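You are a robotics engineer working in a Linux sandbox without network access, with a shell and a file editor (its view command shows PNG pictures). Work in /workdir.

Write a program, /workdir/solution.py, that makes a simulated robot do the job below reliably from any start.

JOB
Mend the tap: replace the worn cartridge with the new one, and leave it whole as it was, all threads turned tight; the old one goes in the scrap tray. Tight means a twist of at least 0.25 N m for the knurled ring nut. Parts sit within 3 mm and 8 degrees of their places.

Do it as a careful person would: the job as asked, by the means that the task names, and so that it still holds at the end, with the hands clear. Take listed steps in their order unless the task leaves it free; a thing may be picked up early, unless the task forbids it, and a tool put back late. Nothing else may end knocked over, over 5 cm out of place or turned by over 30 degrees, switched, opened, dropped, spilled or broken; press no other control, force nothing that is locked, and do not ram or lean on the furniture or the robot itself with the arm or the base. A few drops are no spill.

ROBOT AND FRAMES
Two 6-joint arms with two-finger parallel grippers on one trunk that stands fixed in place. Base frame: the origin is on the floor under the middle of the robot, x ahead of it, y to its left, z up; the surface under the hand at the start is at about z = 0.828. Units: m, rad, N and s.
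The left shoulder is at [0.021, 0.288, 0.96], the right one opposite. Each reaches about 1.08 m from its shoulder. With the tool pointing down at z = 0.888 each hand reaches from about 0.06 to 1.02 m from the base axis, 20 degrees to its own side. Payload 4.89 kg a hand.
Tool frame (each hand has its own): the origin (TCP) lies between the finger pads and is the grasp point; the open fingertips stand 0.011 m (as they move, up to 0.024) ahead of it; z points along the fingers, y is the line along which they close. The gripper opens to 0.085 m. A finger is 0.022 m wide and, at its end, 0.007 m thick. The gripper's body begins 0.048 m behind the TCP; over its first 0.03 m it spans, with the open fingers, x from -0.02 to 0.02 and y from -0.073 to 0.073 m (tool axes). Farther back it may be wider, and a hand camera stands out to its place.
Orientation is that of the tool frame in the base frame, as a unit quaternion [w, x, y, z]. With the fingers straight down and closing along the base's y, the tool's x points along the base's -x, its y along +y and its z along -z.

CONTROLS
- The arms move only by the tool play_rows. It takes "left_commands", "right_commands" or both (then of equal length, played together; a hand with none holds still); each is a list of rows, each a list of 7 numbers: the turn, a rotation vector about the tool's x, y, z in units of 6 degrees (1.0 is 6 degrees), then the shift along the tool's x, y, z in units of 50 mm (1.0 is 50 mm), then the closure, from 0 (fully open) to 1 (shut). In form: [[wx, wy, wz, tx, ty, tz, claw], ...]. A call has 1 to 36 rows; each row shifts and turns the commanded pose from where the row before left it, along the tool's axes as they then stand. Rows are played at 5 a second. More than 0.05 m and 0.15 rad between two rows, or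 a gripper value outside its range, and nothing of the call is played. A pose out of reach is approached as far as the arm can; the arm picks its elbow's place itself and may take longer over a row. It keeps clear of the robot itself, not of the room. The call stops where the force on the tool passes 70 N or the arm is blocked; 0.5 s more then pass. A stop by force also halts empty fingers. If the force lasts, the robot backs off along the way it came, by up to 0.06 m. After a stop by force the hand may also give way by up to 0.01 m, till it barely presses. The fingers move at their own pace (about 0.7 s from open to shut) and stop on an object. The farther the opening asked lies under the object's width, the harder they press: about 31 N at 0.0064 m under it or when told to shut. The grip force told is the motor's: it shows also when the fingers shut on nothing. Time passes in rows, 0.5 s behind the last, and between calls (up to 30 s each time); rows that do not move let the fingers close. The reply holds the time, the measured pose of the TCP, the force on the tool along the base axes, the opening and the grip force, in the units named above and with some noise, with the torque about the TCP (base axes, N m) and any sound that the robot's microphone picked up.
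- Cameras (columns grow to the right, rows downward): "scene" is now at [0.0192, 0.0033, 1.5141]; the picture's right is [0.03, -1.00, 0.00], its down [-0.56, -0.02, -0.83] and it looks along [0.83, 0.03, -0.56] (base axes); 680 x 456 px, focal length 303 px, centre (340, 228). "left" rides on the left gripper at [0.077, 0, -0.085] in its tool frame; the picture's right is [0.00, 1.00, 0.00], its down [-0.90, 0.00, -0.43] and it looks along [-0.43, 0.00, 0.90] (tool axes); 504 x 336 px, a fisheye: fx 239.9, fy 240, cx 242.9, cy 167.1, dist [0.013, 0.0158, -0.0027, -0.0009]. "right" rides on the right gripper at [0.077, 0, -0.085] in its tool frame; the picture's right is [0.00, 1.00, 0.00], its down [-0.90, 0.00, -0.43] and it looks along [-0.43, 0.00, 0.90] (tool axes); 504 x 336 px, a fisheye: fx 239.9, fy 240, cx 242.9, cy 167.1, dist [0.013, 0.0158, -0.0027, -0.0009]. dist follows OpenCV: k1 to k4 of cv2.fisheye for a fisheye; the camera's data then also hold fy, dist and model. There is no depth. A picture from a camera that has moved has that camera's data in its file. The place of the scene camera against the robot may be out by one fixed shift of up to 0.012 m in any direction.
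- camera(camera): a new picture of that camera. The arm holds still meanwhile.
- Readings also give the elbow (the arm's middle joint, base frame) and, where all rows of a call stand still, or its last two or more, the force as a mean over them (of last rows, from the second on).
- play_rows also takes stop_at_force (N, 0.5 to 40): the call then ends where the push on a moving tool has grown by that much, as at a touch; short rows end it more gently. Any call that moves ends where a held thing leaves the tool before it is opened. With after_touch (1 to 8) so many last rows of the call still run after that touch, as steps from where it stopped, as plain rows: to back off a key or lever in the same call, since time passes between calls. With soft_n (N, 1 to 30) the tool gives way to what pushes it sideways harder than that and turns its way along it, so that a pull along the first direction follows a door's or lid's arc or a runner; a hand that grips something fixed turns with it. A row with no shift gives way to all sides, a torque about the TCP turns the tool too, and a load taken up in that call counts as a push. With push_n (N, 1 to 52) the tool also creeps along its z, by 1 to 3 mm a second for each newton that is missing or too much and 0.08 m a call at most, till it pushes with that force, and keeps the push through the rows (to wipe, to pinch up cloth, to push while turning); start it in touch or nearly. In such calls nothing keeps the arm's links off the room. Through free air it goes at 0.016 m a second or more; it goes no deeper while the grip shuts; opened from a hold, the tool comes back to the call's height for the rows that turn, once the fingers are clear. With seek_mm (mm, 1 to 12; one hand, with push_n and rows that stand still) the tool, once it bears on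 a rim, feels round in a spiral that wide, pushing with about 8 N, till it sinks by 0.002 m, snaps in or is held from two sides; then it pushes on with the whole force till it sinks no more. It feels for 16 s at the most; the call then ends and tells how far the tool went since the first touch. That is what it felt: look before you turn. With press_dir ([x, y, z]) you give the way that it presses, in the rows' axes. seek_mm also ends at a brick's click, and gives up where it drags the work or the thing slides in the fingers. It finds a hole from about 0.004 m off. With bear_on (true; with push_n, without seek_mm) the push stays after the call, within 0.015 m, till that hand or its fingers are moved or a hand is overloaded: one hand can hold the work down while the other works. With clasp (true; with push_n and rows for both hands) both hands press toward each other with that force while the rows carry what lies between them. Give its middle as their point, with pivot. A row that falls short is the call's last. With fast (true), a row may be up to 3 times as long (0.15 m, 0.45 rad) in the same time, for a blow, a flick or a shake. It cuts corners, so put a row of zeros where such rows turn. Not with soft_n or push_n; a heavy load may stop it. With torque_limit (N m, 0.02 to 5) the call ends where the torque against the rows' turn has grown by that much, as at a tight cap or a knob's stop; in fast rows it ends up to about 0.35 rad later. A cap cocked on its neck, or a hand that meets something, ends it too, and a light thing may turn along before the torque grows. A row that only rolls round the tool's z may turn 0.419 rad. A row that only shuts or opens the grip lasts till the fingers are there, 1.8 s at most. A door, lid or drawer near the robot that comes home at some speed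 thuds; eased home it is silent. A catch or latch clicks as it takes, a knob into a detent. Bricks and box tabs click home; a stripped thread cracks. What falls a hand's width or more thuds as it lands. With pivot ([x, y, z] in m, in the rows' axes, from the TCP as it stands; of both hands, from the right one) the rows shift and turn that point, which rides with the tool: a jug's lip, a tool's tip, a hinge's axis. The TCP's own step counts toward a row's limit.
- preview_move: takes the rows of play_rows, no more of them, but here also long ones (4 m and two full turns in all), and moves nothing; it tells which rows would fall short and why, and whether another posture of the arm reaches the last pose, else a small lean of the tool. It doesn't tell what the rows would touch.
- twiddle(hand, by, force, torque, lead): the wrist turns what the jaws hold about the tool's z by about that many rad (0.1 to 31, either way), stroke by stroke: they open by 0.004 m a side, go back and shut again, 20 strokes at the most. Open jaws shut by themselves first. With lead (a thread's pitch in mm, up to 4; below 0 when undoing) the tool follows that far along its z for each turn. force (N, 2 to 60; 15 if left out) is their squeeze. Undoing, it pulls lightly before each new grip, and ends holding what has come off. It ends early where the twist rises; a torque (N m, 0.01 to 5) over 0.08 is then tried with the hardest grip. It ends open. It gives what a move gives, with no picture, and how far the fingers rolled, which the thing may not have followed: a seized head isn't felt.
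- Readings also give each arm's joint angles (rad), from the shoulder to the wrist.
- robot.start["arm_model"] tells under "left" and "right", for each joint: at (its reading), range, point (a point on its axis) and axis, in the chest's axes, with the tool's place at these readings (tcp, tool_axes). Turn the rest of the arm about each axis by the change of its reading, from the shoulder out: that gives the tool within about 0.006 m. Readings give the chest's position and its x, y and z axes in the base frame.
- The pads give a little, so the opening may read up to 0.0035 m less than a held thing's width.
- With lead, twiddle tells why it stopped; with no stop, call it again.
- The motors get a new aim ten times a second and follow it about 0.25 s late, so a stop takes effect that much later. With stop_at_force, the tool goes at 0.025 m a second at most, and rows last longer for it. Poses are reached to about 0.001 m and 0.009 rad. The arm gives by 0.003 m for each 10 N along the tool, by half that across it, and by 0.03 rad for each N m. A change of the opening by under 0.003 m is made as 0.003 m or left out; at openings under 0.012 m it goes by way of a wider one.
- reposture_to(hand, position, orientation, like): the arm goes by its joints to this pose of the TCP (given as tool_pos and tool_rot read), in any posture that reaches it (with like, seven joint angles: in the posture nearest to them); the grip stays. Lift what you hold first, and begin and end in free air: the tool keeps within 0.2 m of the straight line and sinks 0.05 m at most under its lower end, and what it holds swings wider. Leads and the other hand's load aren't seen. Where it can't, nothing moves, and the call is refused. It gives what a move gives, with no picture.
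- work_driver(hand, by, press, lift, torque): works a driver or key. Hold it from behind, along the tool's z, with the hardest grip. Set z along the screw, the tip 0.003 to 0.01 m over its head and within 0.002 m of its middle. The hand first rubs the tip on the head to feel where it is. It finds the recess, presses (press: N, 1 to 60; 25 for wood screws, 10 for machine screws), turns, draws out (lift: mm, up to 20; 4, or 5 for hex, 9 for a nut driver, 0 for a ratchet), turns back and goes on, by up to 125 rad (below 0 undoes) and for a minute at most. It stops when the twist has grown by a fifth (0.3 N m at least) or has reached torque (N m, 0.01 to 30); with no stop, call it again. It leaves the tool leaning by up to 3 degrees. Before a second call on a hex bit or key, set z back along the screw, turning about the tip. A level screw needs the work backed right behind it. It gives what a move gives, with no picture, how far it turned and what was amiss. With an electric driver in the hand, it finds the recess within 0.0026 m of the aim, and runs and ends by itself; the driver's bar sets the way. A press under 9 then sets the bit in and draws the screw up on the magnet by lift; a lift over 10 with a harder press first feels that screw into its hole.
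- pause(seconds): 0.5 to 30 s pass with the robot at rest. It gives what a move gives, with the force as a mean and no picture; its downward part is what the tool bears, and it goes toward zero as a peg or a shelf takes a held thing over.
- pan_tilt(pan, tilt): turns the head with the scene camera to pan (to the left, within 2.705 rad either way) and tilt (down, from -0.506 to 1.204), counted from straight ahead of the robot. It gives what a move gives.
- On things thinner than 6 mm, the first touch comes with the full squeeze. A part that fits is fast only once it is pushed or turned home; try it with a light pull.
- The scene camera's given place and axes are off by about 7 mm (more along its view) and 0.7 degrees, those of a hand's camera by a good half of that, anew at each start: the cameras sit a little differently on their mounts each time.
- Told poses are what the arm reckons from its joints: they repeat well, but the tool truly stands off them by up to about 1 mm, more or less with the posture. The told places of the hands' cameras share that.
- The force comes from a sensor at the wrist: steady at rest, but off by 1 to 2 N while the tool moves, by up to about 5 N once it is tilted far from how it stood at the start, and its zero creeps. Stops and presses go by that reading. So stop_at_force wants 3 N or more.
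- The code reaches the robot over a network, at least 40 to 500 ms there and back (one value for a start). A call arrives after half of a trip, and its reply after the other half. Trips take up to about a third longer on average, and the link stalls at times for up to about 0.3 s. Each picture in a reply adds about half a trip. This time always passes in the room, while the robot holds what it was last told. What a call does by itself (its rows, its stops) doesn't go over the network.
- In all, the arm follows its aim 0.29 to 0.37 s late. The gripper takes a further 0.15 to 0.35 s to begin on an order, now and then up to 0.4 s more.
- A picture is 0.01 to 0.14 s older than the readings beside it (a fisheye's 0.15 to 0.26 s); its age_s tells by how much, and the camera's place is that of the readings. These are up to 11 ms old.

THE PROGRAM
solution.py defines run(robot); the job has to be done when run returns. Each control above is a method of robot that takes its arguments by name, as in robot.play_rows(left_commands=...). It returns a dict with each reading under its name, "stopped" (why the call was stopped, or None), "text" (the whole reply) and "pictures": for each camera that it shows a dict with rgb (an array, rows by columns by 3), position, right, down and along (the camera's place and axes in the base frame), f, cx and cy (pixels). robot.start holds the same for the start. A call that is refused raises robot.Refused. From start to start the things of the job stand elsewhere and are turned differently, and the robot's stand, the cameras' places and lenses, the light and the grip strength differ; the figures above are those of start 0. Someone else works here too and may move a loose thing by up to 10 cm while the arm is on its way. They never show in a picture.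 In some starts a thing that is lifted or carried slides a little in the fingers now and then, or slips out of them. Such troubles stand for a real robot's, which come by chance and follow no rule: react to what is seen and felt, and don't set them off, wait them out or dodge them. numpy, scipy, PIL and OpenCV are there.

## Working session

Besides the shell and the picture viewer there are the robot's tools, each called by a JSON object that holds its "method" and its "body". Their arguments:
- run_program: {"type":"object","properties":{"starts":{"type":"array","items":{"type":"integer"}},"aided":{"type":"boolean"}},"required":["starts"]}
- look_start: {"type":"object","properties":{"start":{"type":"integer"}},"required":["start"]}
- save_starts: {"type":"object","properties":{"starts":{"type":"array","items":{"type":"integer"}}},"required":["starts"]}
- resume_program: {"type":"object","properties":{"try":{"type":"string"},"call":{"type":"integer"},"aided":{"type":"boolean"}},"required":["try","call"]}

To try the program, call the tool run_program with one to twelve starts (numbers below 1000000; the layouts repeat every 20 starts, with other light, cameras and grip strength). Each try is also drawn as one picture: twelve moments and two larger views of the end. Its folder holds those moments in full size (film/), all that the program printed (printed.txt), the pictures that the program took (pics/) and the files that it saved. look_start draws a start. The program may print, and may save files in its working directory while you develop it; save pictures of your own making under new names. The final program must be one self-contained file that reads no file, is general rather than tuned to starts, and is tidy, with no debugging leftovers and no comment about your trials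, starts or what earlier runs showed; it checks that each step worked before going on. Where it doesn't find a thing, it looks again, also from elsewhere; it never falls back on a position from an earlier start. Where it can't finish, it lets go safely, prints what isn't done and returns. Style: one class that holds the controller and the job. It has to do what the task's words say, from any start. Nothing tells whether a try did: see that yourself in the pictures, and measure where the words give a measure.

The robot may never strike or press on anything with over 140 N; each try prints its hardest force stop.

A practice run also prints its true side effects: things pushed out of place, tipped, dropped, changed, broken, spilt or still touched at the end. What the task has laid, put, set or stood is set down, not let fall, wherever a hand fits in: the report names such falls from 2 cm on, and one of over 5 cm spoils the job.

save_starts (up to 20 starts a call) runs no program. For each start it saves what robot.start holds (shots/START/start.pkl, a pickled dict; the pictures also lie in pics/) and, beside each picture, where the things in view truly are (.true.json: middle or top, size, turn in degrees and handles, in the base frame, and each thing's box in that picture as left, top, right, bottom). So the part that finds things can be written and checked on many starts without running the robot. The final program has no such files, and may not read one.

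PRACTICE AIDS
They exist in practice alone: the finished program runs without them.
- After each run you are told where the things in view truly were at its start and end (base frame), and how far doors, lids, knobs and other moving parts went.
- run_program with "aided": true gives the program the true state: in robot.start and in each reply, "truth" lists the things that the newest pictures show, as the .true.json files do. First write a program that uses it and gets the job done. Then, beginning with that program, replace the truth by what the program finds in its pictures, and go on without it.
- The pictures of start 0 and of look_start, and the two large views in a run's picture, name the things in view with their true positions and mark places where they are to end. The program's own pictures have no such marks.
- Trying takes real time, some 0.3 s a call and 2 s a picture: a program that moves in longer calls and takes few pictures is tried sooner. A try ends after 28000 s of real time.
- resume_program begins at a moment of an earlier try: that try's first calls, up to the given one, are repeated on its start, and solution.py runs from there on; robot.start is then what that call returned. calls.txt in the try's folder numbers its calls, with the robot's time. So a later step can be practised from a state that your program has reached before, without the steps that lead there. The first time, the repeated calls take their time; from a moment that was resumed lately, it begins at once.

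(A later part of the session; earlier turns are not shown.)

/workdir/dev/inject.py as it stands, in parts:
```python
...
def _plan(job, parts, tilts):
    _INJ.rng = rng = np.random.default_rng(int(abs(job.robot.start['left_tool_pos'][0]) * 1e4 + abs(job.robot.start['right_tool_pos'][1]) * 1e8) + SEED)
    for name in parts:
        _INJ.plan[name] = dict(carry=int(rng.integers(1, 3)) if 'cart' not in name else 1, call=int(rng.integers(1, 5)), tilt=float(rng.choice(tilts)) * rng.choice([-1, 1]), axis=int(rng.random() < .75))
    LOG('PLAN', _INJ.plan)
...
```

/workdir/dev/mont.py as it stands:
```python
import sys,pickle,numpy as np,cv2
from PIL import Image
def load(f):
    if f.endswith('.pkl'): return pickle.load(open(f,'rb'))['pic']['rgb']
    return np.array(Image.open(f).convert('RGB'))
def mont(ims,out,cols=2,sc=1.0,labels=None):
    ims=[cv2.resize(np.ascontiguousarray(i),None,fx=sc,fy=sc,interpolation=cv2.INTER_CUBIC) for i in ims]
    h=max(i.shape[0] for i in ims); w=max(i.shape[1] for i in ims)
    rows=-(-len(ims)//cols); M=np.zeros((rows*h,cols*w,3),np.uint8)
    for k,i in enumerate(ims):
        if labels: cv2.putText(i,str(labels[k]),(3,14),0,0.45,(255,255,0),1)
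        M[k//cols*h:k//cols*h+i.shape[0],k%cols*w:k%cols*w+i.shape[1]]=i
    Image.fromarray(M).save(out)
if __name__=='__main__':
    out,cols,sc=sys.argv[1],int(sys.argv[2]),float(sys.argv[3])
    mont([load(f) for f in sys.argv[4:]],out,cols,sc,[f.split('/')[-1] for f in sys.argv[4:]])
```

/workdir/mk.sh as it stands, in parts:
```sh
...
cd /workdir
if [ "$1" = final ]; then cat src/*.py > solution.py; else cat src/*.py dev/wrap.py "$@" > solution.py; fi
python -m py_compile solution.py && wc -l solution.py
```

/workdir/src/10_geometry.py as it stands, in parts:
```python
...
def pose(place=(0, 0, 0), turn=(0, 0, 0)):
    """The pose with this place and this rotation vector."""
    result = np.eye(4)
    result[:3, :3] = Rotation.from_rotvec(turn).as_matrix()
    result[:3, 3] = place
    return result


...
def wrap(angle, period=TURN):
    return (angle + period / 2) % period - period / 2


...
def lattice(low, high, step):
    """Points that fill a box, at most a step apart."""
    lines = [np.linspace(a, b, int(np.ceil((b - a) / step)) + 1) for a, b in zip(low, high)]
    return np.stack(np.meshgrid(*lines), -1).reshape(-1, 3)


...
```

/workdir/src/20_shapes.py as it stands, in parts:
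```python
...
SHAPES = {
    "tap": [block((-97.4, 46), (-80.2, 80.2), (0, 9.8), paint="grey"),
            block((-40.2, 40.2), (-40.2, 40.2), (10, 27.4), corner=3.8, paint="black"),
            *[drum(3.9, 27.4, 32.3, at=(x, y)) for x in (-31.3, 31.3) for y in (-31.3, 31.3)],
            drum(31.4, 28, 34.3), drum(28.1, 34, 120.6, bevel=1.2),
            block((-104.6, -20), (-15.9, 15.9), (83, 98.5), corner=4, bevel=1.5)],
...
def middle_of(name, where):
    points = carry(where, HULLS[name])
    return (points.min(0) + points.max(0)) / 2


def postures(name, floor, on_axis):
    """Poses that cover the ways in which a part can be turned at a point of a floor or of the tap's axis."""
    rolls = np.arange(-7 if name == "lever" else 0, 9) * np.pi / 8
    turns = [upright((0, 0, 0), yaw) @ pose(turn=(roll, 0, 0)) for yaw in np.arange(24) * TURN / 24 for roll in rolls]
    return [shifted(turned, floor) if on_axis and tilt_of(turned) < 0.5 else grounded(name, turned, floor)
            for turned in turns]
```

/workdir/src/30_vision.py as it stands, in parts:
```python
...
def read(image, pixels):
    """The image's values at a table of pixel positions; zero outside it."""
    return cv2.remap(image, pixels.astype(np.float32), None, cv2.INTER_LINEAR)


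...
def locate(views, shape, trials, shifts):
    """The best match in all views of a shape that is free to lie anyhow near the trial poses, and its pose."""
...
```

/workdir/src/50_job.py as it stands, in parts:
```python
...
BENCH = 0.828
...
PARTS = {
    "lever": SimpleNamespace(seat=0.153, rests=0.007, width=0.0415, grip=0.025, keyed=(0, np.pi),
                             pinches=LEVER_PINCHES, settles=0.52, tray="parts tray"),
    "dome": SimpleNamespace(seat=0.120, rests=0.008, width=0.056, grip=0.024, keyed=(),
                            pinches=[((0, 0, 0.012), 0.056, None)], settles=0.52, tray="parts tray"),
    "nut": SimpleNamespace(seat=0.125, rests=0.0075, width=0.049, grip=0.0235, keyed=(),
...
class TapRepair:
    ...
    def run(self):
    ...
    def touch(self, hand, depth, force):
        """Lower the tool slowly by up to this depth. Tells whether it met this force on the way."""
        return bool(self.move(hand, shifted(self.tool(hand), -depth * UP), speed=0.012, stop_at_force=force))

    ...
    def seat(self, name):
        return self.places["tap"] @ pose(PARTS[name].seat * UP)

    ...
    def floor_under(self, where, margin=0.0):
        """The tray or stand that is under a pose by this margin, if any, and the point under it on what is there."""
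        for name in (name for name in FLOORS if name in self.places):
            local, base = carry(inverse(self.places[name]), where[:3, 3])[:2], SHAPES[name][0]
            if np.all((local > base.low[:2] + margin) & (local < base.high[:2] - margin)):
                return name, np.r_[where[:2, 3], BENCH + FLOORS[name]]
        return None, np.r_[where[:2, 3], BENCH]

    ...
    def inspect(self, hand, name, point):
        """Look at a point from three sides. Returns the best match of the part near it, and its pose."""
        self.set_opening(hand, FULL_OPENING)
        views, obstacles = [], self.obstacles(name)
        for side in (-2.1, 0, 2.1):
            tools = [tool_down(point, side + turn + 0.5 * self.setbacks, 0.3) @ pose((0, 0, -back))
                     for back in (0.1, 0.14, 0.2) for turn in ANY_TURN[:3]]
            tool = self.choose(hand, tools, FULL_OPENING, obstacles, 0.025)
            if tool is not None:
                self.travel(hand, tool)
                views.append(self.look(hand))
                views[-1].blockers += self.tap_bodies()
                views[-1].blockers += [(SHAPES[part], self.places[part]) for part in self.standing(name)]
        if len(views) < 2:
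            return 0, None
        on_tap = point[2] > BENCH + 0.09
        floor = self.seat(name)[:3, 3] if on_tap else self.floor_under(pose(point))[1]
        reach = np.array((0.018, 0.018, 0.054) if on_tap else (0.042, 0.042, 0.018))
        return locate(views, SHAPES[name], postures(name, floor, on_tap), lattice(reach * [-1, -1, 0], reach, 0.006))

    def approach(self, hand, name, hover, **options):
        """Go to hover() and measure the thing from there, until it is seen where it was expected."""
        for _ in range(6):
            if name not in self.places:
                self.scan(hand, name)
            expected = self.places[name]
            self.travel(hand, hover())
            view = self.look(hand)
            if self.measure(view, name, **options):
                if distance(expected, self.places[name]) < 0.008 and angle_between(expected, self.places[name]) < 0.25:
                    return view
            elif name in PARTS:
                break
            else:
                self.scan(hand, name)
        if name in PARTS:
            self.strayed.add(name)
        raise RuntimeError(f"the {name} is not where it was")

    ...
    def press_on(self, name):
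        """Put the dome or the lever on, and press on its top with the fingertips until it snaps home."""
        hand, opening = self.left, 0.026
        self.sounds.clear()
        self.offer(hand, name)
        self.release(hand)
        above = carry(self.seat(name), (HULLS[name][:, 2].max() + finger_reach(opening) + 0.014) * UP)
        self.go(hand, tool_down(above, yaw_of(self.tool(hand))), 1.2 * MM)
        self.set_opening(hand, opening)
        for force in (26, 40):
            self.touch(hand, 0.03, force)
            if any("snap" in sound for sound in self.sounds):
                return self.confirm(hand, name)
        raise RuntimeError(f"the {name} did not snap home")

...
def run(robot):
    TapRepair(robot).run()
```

```bash
cd /workdir; for s in 4 6 12 19 9; do echo "== $s"; grep -E 'PRINT|stop_a=(26|40)|confirm' runs/018_start$s/log.txt | cut -c1-140 | sed 's/the force on the tool changed by a/STOP/'; done; grep -v ' \. [lr] [0-9]* at' runs/018_start12/log.txt | grep -B12 -A14 'PRINT Tr' | cut -c1-160 | sed 's/the force on the tool changed by a/STOP/' | head -60
```

```text
== 4
204 t409  = confirm left new cartridge q0.76 dz 0.7 err [ 0.  -0.5  0.7] yaw 2.5 tilt 0.0/0 cpu0
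258 t548   = confirm left nut q0.57 dz 0.4 err [ 0.3 -0.   0.4] yaw -89.8 tilt 0.0/0 cpu0
282 t594   . l 13 stop_a=26 at [ 584.5   84.7 1002.5] F [ 0.3 -0.2  1.8] Tz 0.01 w26.5 STOP snap
285 t598   = confirm left dome q0.61 dz 0.5 err [-0.2 -0.6  0. ] yaw 0.9 tilt 0.0/0 cpu1
307 t640   . l 13 stop_a=26 at [ 585.    84.8 1033. ] F [-3.4  2.9 22.2] Tz -0.05 w23.5  snap
310 t642   = confirm left lever q0.65 dz 0.8 err [ 0.3 -0.8  0.3] yaw 0.9 tilt 0.0/0 cpu1
322 t663  PRINT The tap is mended.
== 6
211 t461  = confirm left new cartridge q0.80 dz -0.1 err [ 0.2  0.8 -0.1] yaw 0.2 tilt 0.0/0 cpu0
264 t609   = confirm left nut q0.60 dz 0.4 err [0.4 0.3 0.4] yaw -97.3 tilt 0.0/0 cpu1
287 t659   . l 13 stop_a=26 at [ 629.5   44.2 1003.7] F [ 0.8 -2.9  2.7] Tz 0.01 w22.1 STOP snap
290 t664   = confirm left dome q0.63 dz -0.3 err [ 0.5 -0.1 -0.8] yaw 1.1 tilt 0.0/0 cpu1
311 t708   . l 13 stop_a=26 at [ 630.4   44.1 1033.6] F [-2.9  0.4 22.4] Tz 0.02 w26.9  snap
314 t711   = confirm left lever q0.64 dz 0.5 err [-0.4  0.6  0. ] yaw 0.0 tilt 0.0/0 cpu1
326 t738  PRINT The tap is mended.
== 12
204 t374  = confirm left new cartridge q0.76 dz -0.1 err [ 0.2 -0.5 -0.1] yaw -0.2 tilt 0.0/0 cpu0
214 t388  PRINT Trouble while trying to screw the ring nut tight: the left hand fell short of its aim
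257 t468  PRINT Trouble while trying to screw the ring nut tight: the nut does not go onto its seat
321 t616   = confirm left nut q0.46 dz 0.3 err [0.  0.1 0.3] yaw 115.1 tilt 0.0/0 cpu0
344 t657   . l 13 stop_a=26 at [ 642.1   17.4 1004. ] F [ 0.1 -1.1  1. ] Tz 0.02 w26.0 STOP snap
347 t660   = confirm left dome q0.58 dz 0.7 err [ 0.3 -0.1  0.2] yaw -0.8 tilt 0.0/0 cpu1
369 t699   . l 13 stop_a=26 at [ 642.9   18.  1034.4] F [-3.9  0.1 21.7] Tz 0.02 w23.9  snap
372 t701   = confirm left lever q0.58 dz 0.3 err [ 0.4 -0.3 -0.2] yaw -0.7 tilt 0.0/0 cpu1
384 t720  PRINT The tap is mended.
== 19
214 t409  = confirm left new cartridge q0.74 dz -1.0 err [ 1.8  1.6 -1. ] yaw 2.5 tilt 0.0/0 cpu0
268 t543   = confirm left nut q0.50 dz 0.8 err [2.2 1.3 0.8] yaw -94.0 tilt 0.0/0 cpu0
290 t585   . l 13 stop_a=26 at [ 684.9  102.  1003.3] F [-0.2 -0.6  2.3] Tz 0.01 w26.5 STOP snap
293 t589   = confirm left dome q0.56 dz -0.7 err [ 2.4  1.  -1.2] yaw -1.1 tilt 0.0/0 cpu1
322 t639   . l 13 stop_a=26 at [ 685.2  102.1 1033.3] F [-2.4  0.7 20.2] Tz 0.03 w26.8  snap
325 t641   = confirm left lever q0.68 dz -0.7 err [ 1.4  1.  -1.2] yaw 0.0 tilt 0.0/0 cpu1
337 t661  PRINT The tap is mended.
== 9
209 t399  = confirm left new cartridge q0.72 dz 0.3 err [ 0.2 -0.5  0.3] yaw -2.4 tilt 0.0/0 cpu0
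262 t529   = confirm left nut q0.56 dz 0.7 err [ 0.6 -0.4  0.7] yaw -92.0 tilt 0.0/0 cpu1
284 t569   . l 13 stop_a=26 at [ 555.3   29.8 1005.6] F [-0.4  1.5  8.1] Tz -0.01 w16.3 STOP snap
287 t572   = confirm left dome q0.56 dz -0.2 err [ 0.6 -0.2 -0.7] yaw -7.0 tilt 0.0/0 cpu1
308 t610   . l 13 stop_a=26 at [ 554.    28.7 1033.5] F [-2.8  2.1 22.8] Tz 0.0 w26.9  snap
311 t612   = confirm left lever q0.60 dz 0.0 err [ 0.4 -0.7 -0.5] yaw 0.8 tilt 0.0/0 cpu1
323 t633  PRINT The tap is mended.
200 t370   = gap left 2.1 cpu0
202 t373   . l 1 stop_a=18 at [ 642.6   17.7 1041.6] F [-0.4 -0.9 -0.6] Tz -0.01 w28.1  
204 t374   = measure tap True q0.71 err [0.2 0.1 0.5] yaw -0.6 tilt 0.0/0 cpu0
204 t374  = confirm left new cartridge q0.76 dz -0.1 err [ 0.2 -0.5 -0.1] yaw -0.2 tilt 0.0/0 cpu0
204 t374  > screw_on
204 t374   > offer left nut
204 t374    > pick_up left nut
210 t382     = measure nut True q0.74 err [-0.1 -0.5  0. ] yaw -108.2 tilt 0.0/0 cpu0
212 t386     . l 2 stop_a=8 at [558.5 278.8 866.1] F [-0.6  0.2  2.7] Tz -0.01 w64.7 STOP 
213 t387     . l 1 stop_a=8 at [558.4 278.  865.7] F [-0.9 -0.6  3. ] Tz -0.03 w65.3 STOP 
214 t388     . l 1 stop_a=8 at [558.5 278.3 866. ] F [-0.2 -0.1  1.3] Tz -0.02 w64.7 STOP 
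214 t388     !! the left hand fell short of its aim
214 t388  PRINT Trouble while trying to screw the ring nut tight: the left hand fell short of its aim
215 t391  . l 2 stop_a=18 at [557.6 278.1 920.1] F [-0.1 -0.9 -0.7] Tz -0.03 w64.7  
215 t391  > screw_on
215 t391   > offer left nut
215 t391    > pick_up left nut
215 t391     > find left nut
231 t415      = inspect left nut at [557.9 278.5 847. ] q0.30 err [-1.7  8.6  8.3] yaw 101.1 tilt 5.1/0 cpu7
237 t430     = measure nut True q0.57 err [-2.5 -1.1  8.3] yaw 101.1 tilt 5.1/0 cpu0
240 t432     = measure nut True q0.56 err [-2.4 -1.7  8.3] yaw 101.1 tilt 5.1/0 cpu0
242 t436     . l 2 stop_a=8 at [569.7 219.8 864. ] F [-0.4 -0.9 -0.5] Tz 0.01 w65.3  
244 t439     . l 5 stop_a=8 at [569.9 220.  876.3] F [-0.6 -0.7 -1. ] Tz 0.0 w49.1  
249 t450    = measure_grip left nut q0.47 grip [-0.4  0.4 29.2] [ 0.1 -0.3] err [ 2.6 -0.1  3.1] yaw 101.4 tilt 0.5/6 PRIOR [ 2.6 -0.   8.4] yaw 101.4 tilt 0.5/
249 t450    = measure tap True q0.70 err [-0.3 -0.5  0.5] yaw -0.2 tilt 0.0/0 cpu0
250 t452    = gap left 52.6 cpu0
251 t456    . l 26 stop_a=6 at [643.   17.7 996. ] F [ 0.9 -0.7 -0.4] Tz -0.01 w49.1 STOP 
--
251 t456    = gap left 13.8 cpu0
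252 t458    . l 10 stop_a=6 at [643.5  18.  991.1] F [ 3.6 -1.4  0.9] Tz 0.02 w49.1 STOP 
252 t458    = gap left 8.9 cpu0
254 t459    = measure_grip left nut q0.18 grip [-0.4  0.4 29.2] [ 0.1 -0.3] err [ 1.3 -0.6  2.9] yaw 100.9 tilt 0.1/6 PRIOR [ 1.3 -0.6  2.9] yaw 100.9 tilt 0.1/
254 t459    = gap left 8.9 cpu0
255 t460    . l 8 stop_a=6 at [643.5  17.9 990.9] F [ 3.2 -1.4  1.1] Tz 0.02 w48.9 STOP 
255 t460    = gap left 8.7 cpu0
256 t466    . l 8 push_n=8 seek_m=4 at [644.3  18.6 990.4] F [ 0.9 -1.9  0.9] Tz 0.0 w48.9 it sank and bears again, or is hel 
256 t466    = gap left 8.2 cpu0
257 t468    . l 8 stop_a=6 at [644.3  18.6 990.4] F [ 0.1 -1.4  0.7] Tz 0.02 w48.9 STOP 
257 t468    = gap left 8.2 cpu0
257 t468    !! the nut does not go onto its seat
257 t468  PRINT Trouble while trying to screw the ring nut tight: the nut does not go onto its seat
258 t470  . l 2 stop_a=18 at [ 644.1   18.9 1042.3] F [-0.4 -1.  -0.7] Tz -0.01 w48.9  
258 t470  > put_down left
263 t477   = measure_grip left nut q0.46 grip [-0.4  0.5 30.1] [ 0.1 -0.3] err [ 2.2 -0.3  2.5] yaw 99.9 tilt 0.2/1 PRIOR [ 2.2 -0.3  3.4] yaw 99.9 tilt 0.2/1 c
263 t477   = measure parts tray True q0.89 err [ 2.2 -1.1  0.5] yaw -0.2 tilt 0.0/0 cpu0
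266 t484   . l 18 stop_a=3.5 at [560.4 224.  865.1] F [-0.1 -1.4  0.6] Tz 0.03 w48.9 STOP 
271 t488   = measure nut True q0.81 err [ 0.2 -0.3  0. ] yaw 99.9 tilt 0.0/0 cpu0
271 t488  > screw_on
271 t488   > offer left nut
271 t488    > pick_up left nut
277 t501     = measure nut True q0.83 err [ 0.  -0.1  0. ] yaw 99.9 tilt 0.0/0 cpu0
279 t505     . l 2 stop_a=8 at [557.8 223.1 854.7] F [-0.8 -0.9  0.1] Tz 0.03 w64.7  
280 t506     . l 1 stop_a=8 at [557.9 223.1 854.9] F [-0.8 -0.9  0.2] Tz 0.02 w64.7  
282 t510     . l 5 stop_a=8 at [557.9 223.  867.4] F [-0.2 -1.3 -0.7] Tz 0.0 w48.9  
287 t518    = measure_grip left nut q0.47 grip [ 0.1 -0.1 22.3] [0.  0.1] err [-0.4 -0.7  1.6] yaw 100.0 tilt 0.4/0 PRIOR [-0.7 -0.9  0.7] yaw 100.0 tilt 0.4/0 
```

```bash
cd /workdir; cat > dev/ed.py <<'E'
def sub(path, old, new):
    s=open(path).read(); assert s.count(old)==1, (path, s.count(old), old[:60]); open(path,'w').write(s.replace(old,new))
def between(path, a, b, new):
    s=open(path).read(); i=s.index(a); j=s.index(b,i); open(path,'w').write(s[:i]+new+s[j:])
G,S,V,J,W='src/10_geometry.py','src/20_shapes.py','src/30_vision.py','src/50_job.py','dev/wrap.py'
E
python - <<'E'
exec(open('dev/ed.py').read())
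between(J,'        on_tap = point[2] > BENCH + 0.09','    def approach(','''        on_tap, results = point[2] > BENCH + 0.09, []
        for radius in (0.018,) if on_tap else (0.042, 0.024):
            floor = self.seat(name)[:3, 3] if on_tap else self.floor_under(pose(point))[1]
            shifts = lattice((-radius, -radius, 0), (radius, radius, 0.054 if on_tap else 0.018), 0.006)
            results.append(locate(views, SHAPES[name], postures(name, floor, on_tap), shifts))
            point = middle_of(name, results[-1][1])
        return max(results, key=lambda entry: entry[0])

''')
sub(J,'hand, opening = self.left, 0.026','hand, opening = self.left, 0.55 * PARTS[name].width')
sub(J,'self.touch(hand, 0.03, force)','self.touch(hand, 0.045, force)')
E
cat > dev/p1.py <<'E'
SEED = 1
def MAIN(job):
    _plan(job, list(PARTS), [0, 0, 0.5, 1.0])
    job.run()
E
./mk.sh dev/inject.py dev/p1.py
```

```text
1457 solution.py
```

{"method": "run_program", "body": {"starts": [0,3,5,11], "aided": true}}

```text
start 0: the program ran to its end; ended at 170 s after 68 calls; force stops 0; side effects: none; picture: runs/019_start0/film.png
truly, at the start (base frame, m): spare mixer tap middle [0.641, -0.061, 0.895], turned -92.0 degrees; new cartridge middle [0.626, 0.15, 0.868], turned 168.0 degrees; cover dome middle [0.672, -0.062, 0.964], turned -92.0 degrees; tap lever middle [0.639, -0.061, 0.999], turned -92.0 degrees; scrap tray top [0.573, -0.257, 0.832], turned -104.0 degrees; scrap tray middle [0.573, -0.257, 0.843], turned -104.0 degrees; rechargeable battery middle [0.78, -0.25, 0.853], turned -80.0 degrees
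truly, at the end (base frame, m): spare mixer tap middle [0.641, -0.061, 0.895], turned -92.0 degrees; new cartridge middle [0.706, 0.209, 0.851], turned -116.0 degrees; cover dome middle [0.672, -0.062, 0.964], turned -92.0 degrees; tap lever middle [0.657, 0.299, 0.849], turned -173.0 degrees; worn cartridge middle [0.67, -0.062, 0.964], turned -92.0 degrees; scrap tray top [0.573, -0.257, 0.832], turned -104.0 degrees; mixer tap leaflet middle [0.62, 0.607, 0.961], turned -91.0 degrees
truly, parts that move: scent diffuser lid turns from 0 (shut) to 110 (open) degrees: -0 at the start, -0 to -0 on the way, -0 at the end; battery tester test button slides from 0 (shut) to 3 (open) mm: -0 at the start, -0 to -0 on the way, -0 at the end; scent diffuser mist button slides from 0 (shut) to 3 (open) mm: -0 at the start, -0 to -0 on the way, -0 at the end; top centre bench drawer slides from 0 (shut) to 380 (open) mm: 0 at the start, 0 to 0 on the way, 0 at the end; wax warmer heat dial turns from 0 (shut) to 180 (open) degrees: 0 at the start, 0 to 0 on the way, 0 at the end
t 169.6 calls 68 cpu 39 troubles 10 Not done: take off the lever; take off the dome; take off the ring nut; put the worn cartridge in th

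start 3: the program ran to its end; ended at 228 s after 109 calls; force stops 0; side effects: mx lever on the floor; picture: runs/019_start3/film.png
truly, at the start (base frame, m): spare mixer tap middle [0.596, 0.132, 0.895], turned -112.0 degrees; new cartridge middle [0.612, 0.32, 0.868], turned -76.0 degrees; cover dome middle [0.625, 0.12, 0.964], turned -112.0 degrees; tap lever middle [0.595, 0.133, 0.999], turned -112.0 degrees; scrap tray top [0.656, -0.117, 0.832], turned -86.0 degrees; tap parts tray middle [0.614, 0.39, 0.834], turned -90.0 degrees
truly, at the end (base frame, m): spare mixer tap middle [0.596, 0.132, 0.895], turned -112.0 degrees; new cartridge middle [0.612, 0.32, 0.868], turned -76.0 degrees; knurled ring nut middle [0.625, 0.12, 0.961], turned -112.0 degrees; cover dome middle [0.625, 0.12, 0.964], turned -112.0 degrees; tap lever middle [0.345, 0.93, 0.014], turned -58.0 degrees; worn cartridge middle [0.623, 0.121, 0.964], turned -112.0 degrees; scrap tray top [0.656, -0.117, 0.832], turned -86.0 degrees; tap parts tray middle [0.614, 0.39, 0.834], turned -90.0 degrees; paper tissue middle [0.61, -0.6, 0.828], its own corners [[0.537, -0.556, 0.828], [0.566, -0.673, 0.828], [0.683, -0.644, 0.828], [0.654, -0.527, 0.828]], 100% lying open
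truly, parts that move: battery tester test button slides from 0 (shut) to 3 (open) mm: -0 at the start, -0 to -0 on the way, -0 at the end; wax warmer heat dial turns from 0 (shut) to 180 (open) degrees: 0 at the start, 0 to 0 on the way, 0 at the end; top centre bench drawer slides from 0 (shut) to 380 (open) mm: 0 at the start, 0 to 0 on the way, 0 at the end
t 227.9 calls 109 cpu 58 troubles 10 Not done: take off the lever; take off the dome; take off the ring nut; put the worn cartridge in th

start 5: the program ran to its end; ended at 1263 s after 564 calls; force stops 0; side effects: mx dome on the floor; picture: runs/019_start5/film.png
truly, at the start (base frame, m): spare mixer tap middle [0.602, 0.007, 0.895], turned -111.0 degrees; new cartridge middle [0.557, 0.187, 0.868], turned 175.0 degrees; cover dome middle [0.631, -0.004, 0.964], turned -111.0 degrees; tap lever middle [0.6, 0.008, 0.999], turned -111.0 degrees; scrap tray top [0.529, -0.236, 0.832], turned -81.0 degrees; tap parts tray middle [0.564, 0.279, 0.834], turned -92.0 degrees; reading glasses middle [0.76, 0.1, 0.849], turned -78.0 degrees; measuring jug middle [0.79, 0.32, 0.9], turned 110.0 degrees; scrap tray middle [0.529, -0.236, 0.843], turned -81.0 degrees; silver ring middle [0.73, -0.04, 0.832], turned -90.0 degrees
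truly, at the end (base frame, m): spare mixer tap middle [0.602, 0.007, 0.895], turned -111.0 degrees; new cartridge middle [0.557, 0.187, 0.868], turned 175.0 degrees; knurled ring nut middle [0.631, -0.004, 0.961], turned -111.0 degrees; cover dome middle [0.325, -0.278, 0.029], turned 91.0 degrees; tap lever middle [0.54, 0.348, 0.849], turned -92.0 degrees; worn cartridge middle [0.629, -0.003, 0.964], turned -111.0 degrees; scrap tray top [0.529, -0.236, 0.832], turned -81.0 degrees; mixer tap leaflet middle [0.562, 0.676, 0.961], turned -94.0 degrees; tap parts tray middle [0.564, 0.279, 0.834], turned -92.0 degrees
truly, parts that move: battery tester test button slides from 0 (shut) to 3 (open) mm: -0 at the start, -0 to -0 on the way, -0 at the end; scent diffuser mist button slides from 0 (shut) to 3 (open) mm: -0 at the start, -0 to -0 on the way, -0 at the end; top centre bench drawer slides from 0 (shut) to 380 (open) mm: 0 at the start, 0 to 0 on the way, 0 at the end; wax warmer heat dial turns from 0 (shut) to 180 (open) degrees: 0 at the start, 0 to 0 on the way, 0 at the end; ultrasonic cleaner start button slides from 0 (shut) to 3 (open) mm: -0 at the start, -0 to -0 on the way, -0 at the end; ultrasonic cleaner lid turns from 0 (shut) to 100 (open) degrees: -0 at the start, -0 to -0 on the way, -0 at the end; wax warmer lid turns from 0 (shut) to 100 (open) degrees: -0 at the start, -0 to -0 on the way, -0 at the end; middle centre bench drawer slides from 0 (shut) to 380 (open) mm: 0 at the start, 0 to 0 on the way, 0 at the end
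t 1262.5 calls 564 cpu 254 troubles 10 Not done: take off the dome; take off the ring nut; put the worn cartridge in the scrap tray; put in

start 11: the program ran to its end; ended at 1306 s after 644 calls; force stops 0; side effects: none; picture: runs/019_start11/film.png
truly, at the start (base frame, m): spare mixer tap middle [0.504, -0.056, 0.895], turned -117.0 degrees; new cartridge middle [0.484, 0.132, 0.868], turned 77.0 degrees; cover dome middle [0.532, -0.069, 0.964], turned -117.0 degrees; tap lever middle [0.503, -0.055, 0.999], turned -117.0 degrees; scrap tray top [0.546, -0.292, 0.832], turned -82.0 degrees; scrap tray middle [0.546, -0.292, 0.843], turned -82.0 degrees; rechargeable battery middle [0.68, -0.25, 0.853], turned -80.0 degrees; rechargeable battery middle [0.7, -0.215, 0.853], turned -80.0 degrees; battery tester test button middle [0.696, -0.334, 0.851], slid to -0.0 (shut 0.0, open 0.003); tap parts tray middle [0.512, 0.208, 0.834], turned -94.0 degrees; battery tester middle [0.73, -0.33, 0.848], turned -84.0 degrees; silver ring middle [0.68, -0.09, 0.832], turned -90.0 degrees; rinsing cup middle [0.8, -0.17, 0.874], turned -90.0 degrees; ultraviolet box lid middle [0.734, -0.53, 0.885], turned to -0.0 degrees (shut 0.0, open 100.0); measuring jug middle [0.74, 0.27, 0.9], turned 110.0 degrees
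truly, at the end (base frame, m): spare mixer tap middle [0.504, -0.056, 0.895], turned -116.0 degrees; new cartridge middle [0.485, 0.132, 0.868], turned 77.0 degrees; knurled ring nut middle [0.532, -0.069, 0.965], turned -16.0 degrees; cover dome middle [0.56, 0.161, 0.847], turned -55.0 degrees; tap lever middle [0.549, 0.258, 0.849], turned 58.0 degrees; worn cartridge middle [0.53, -0.069, 0.964], turned -116.0 degrees; scrap tray top [0.546, -0.292, 0.832], turned -82.0 degrees; mixer tap leaflet middle [0.531, 0.653, 0.961], turned -90.0 degrees; scrap tray middle [0.546, -0.292, 0.843], turned -82.0 degrees; tap parts tray middle [0.513, 0.208, 0.834], turned -94.0 degrees; ultraviolet box start button middle [0.663, -0.61, 0.861], slid to -0.0 (shut 0.0, open 0.003)
truly, parts that move: battery tester test button slides from 0 (shut) to 3 (open) mm: -0 at the start, -0 to -0 on the way, -0 at the end; ultraviolet box lid turns from 0 (shut) to 100 (open) degrees: -0 at the start, -0 to -0 on the way, -0 at the end; ultraviolet box start button slides from 0 (shut) to 3 (open) mm: -0 at the start, -0 to -0 on the way, -0 at the end; top centre bench drawer slides from 0 (shut) to 380 (open) mm: 0 at the start, 0 to 0 on the way, 0 at the end; wax warmer heat dial turns from 0 (shut) to 180 (open) degrees: 0 at the start, 0 to 0 on the way, 0 at the end; middle centre bench drawer slides from 0 (shut) to 380 (open) mm: 0 at the start, 0 to 0 on the way, 0 at the end
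t 1305.6 calls 644 cpu 129 troubles 21 Not done: take off the ring nut; put the worn cartridge in the scrap tray; put in the new cartridge;
```

```bash
cd /workdir; cat > dev/sum.sh <<'E'
#!/bin/bash
# sum.sh run [max lines]
grep -E 'INJECT|PRINT|inspect|lying_grip|= lying|Traceback|Error' runs/$1/log.txt | sed 's/Trouble while trying to //; s/  */ /g' | cut -c1-135 | uniq -f3 | head -${2:-30}
E
chmod +x dev/sum.sh; for s in 0 3 5 11; do echo "== $s"; dev/sum.sh 019_start$s 26; done
```

```text
== 0
 44 t101 INJECT lever tilt 56 at [ 638.4 170.4 1052.3]
 46 t106 PRINT take off the lever: the lever slipped out of the fingers
 62 t137 = inspect left lever at [605.3 170.4 847. ] q0.36 err [-121.4 -153. 2.3] yaw -166.8 tilt 121.3/0 cpu14
 62 t137 > lying_grip left lever
 62 t137 PRINT take off the lever: the lever cannot be gripped where it lies
 63 t155 > lying_grip left lever
 63 t155 PRINT take off the lever: the lever cannot be gripped where it lies
 64 t158 > lying_grip left lever
 64 t158 PRINT take off the lever: the lever cannot be gripped where it lies
 64 t158 > lying_grip left lever
 64 t158 PRINT take off the lever: the lever cannot be gripped where it lies
 64 t158 > lying_grip left lever
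 64 t158 PRINT take off the lever: the lever cannot be gripped where it lies
 64 t158 > lying_grip left lever
 64 t158 PRINT take off the lever: the lever cannot be gripped where it lies
 64 t158 > lying_grip left lever
 64 t158 PRINT take off the lever: the lever cannot be gripped where it lies
 64 t158 > lying_grip left lever
 64 t158 PRINT take off the lever: the lever cannot be gripped where it lies
 64 t158 > lying_grip left lever
 64 t158 PRINT take off the lever: the lever cannot be gripped where it lies
 68 t170 PRINT Not done: take off the lever; take off the dome; take off the ring nut; put the worn cartridge in the scrap tray; put in
== 3
 41 t 80 INJECT lever tilt 0 at [ 624. 120.4 1052.1]
 43 t 84 PRINT take off the lever: the lever slipped out of the fingers
 54 t102 = inspect left lever at [593.1 129.9 998. ] q0.23 err [ 297.7 -794.2 1022.9] yaw -121.9 tilt 40.6/176 cpu7
 77 t142 = inspect left lever at [531.9 156. 848. ] q0.33 err [ 156.1 -790.7 844.4] yaw 58.7 tilt 59.9/176 cpu13
 77 t142 > lying_grip left lever
 85 t173 PRINT take off the lever: the fingers did not shut on the lever
103 t201 = inspect left lever at [507. 139. 843.] q0.35 err [ 128.5 -757.1 822.4] yaw -91.6 tilt 100.6/176 cpu14
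103 t201 > lying_grip left lever
103 t201 PRINT take off the lever: the lever cannot be gripped where it lies
104 t218 > lying_grip left lever
104 t218 PRINT take off the lever: the lever cannot be gripped where it lies
105 t219 > lying_grip left lever
105 t219 PRINT take off the lever: the lever cannot be gripped where it lies
105 t219 > lying_grip left lever
105 t219 PRINT take off the lever: the lever cannot be gripped where it lies
105 t219 > lying_grip left lever
105 t219 PRINT take off the lever: the lever cannot be gripped where it lies
105 t219 > lying_grip left lever
105 t219 PRINT take off the lever: the lever cannot be gripped where it lies
105 t219 > lying_grip left lever
105 t219 PRINT take off the lever: the lever cannot be gripped where it lies
105 t219 > lying_grip left lever
105 t219 PRINT take off the lever: the lever cannot be gripped where it lies
109 t228 PRINT Not done: take off the lever; take off the dome; take off the ring nut; put the worn cartridge in the scrap tray; put in
== 5
 72 t134 INJECT dome tilt 56 at [ 614.5 267. 1034.8]
 74 t138 PRINT take off the dome: the dome slipped out of the fingers
 92 t165 = inspect left dome at [614.5 266.8 847. ] q0.23 err [-41.8 -13.4 28.9] yaw 83.1 tilt 46.6/151 cpu8
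112 t205 = inspect left dome at [681.2 248.3 848. ] q0.56 err [-0.9 -0.4 -0.5] yaw 68.3 tilt 151.0/151 cpu9
112 t205 > lying_grip left dome
121 t232 PRINT take off the dome: the fingers did not shut on the dome
139 t263 = inspect left dome at [675.7 258.5 843. ] q0.62 err [-0.3 -0.1 -0.5] yaw 55.1 tilt 150.1/151 cpu9
139 t263 > lying_grip left dome
177 t341 = inspect left dome at [528. 269.7 847. ] q0.51 err [-0.9 0.7 -0.1] yaw -26.5 tilt 178.5/180 cpu9
177 t341 > lying_grip left dome
185 t364 PRINT take off the dome: the left hand fell short of its aim
202 t394 = inspect left dome at [560.1 292.6 847. ] q0.23 err [18.6 74.5 18.1] yaw 139.3 tilt 4.5/180 cpu8
222 t435 = inspect left dome at [513.2 296.3 848. ] q0.47 err [-2. -0.3 0.2] yaw -70.8 tilt 178.4/180 cpu8
222 t435 > lying_grip left dome
280 t564 PRINT take off the dome: the parts tray is not where it was
507 t1137 PRINT take off the dome: the dome slipped out of the fingers
523 t1170 = inspect left dome at [570. 276.6 847. ] q0.27 err [211. 618. 848.6] yaw -1.8 tilt 56.8/90 cpu8
543 t1210 = inspect left dome at [585.2 312.3 848. ] q0.30 err [259.3 630.5 839. ] yaw 14.0 tilt 38.1/90 cpu8
559 t1246 = inspect left dome at [513.2 320.3 848. ] q0.34 err [199.5 642. 830.6] yaw -14.5 tilt 46.1/90 cpu8
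559 t1246 > lying_grip left dome
559 t1246 PRINT take off the dome: the dome cannot be gripped where it lies
564 t1262 PRINT Not done: take off the dome; take off the ring nut; put the worn cartridge in the scrap tray; put in the new cartridge;
== 11
 37 t 72 INJECT lever tilt 0 at [ 532. -69.4 1033.1]
 49 t 91 PRINT take off the lever: the lever did not touch down in its tray
 58 t106 PRINT take off the lever: the lever did not touch down in its tray
134 t229 INJECT dome tilt 24 at [ 531.1 -69. 1062.2]
136 t234 PRINT take off the dome: the dome slipped out of the fingers
147 t254 = inspect left dome at [531.3 -69.4 964.1] q0.63 err [-0.3 0.5 -5.2] yaw -8.5 tilt 176.8/0 cpu4
147 t254 > lying_grip left dome
181 t319 = inspect left dome at [456.1 218.9 847. ] q0.34 err [113.4 69.2 11.9] yaw -30.9 tilt 41.5/155 cpu9
181 t319 > lying_grip left dome
190 t346 PRINT take off the dome: the fingers did not shut on the dome
208 t377 = inspect left dome at [511.3 273.4 847. ] q0.26 err [122.1 106.5 28.3] yaw -15.8 tilt 40.9/155 cpu8
228 t417 = inspect left dome at [391.3 214.6 848. ] q0.58 err [-0.3 0.8 -0. ] yaw 74.0 tilt 154.0/155 cpu8
228 t417 > lying_grip left dome
239 t447 PRINT take off the dome: the dome slipped out of the fingers
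257 t477 = inspect left dome at [396.4 206.6 843. ] q0.59 err [-1.4 -0.1 0.4] yaw 81.0 tilt 162.4/162 cpu8
257 t477 > lying_grip left dome
295 t560 = inspect left dome at [459. 211.8 847. ] q0.54 err [-0.1 0.8 0.3] yaw -10.3 tilt 178.2/180 cpu9
295 t560 > lying_grip left dome
331 t634 = inspect left dome at [461.4 237.4 847. ] q0.37 err [-7.3 -3.9 0.3] yaw 6.2 tilt 89.9/90 cpu9
331 t634 > lying_grip left dome
369 t716 = inspect left dome at [465.6 220. 847. ] q0.58 err [-1.5 0.4 1. ] yaw 129.0 tilt 179.5/180 cpu9
369 t716 > lying_grip left dome
405 t789 = inspect left dome at [461.8 232.2 847. ] q0.53 err [-0.8 -0.6 -0.9] yaw -139.0 tilt 90.8/90 cpu9
405 t789 > lying_grip left dome
425 t831 PRINT take off the dome: the dome does not come to stand
442 t863 = inspect left dome at [462.5 202.4 847. ] q0.53 err [-0.6 -0. 0.3] yaw 81.6 tilt 0.4/0 cpu9
```

```bash
cd /workdir; python dev/mont.py view/a.png 3 0.9 runs/019_start0/p0{52,57,62}.pkl runs/019_start11/p1{41,47}.pkl runs/019_start11/p181.pkl runs/019_start5/p{112,177,222}.pkl
```

```text
(no output)
```

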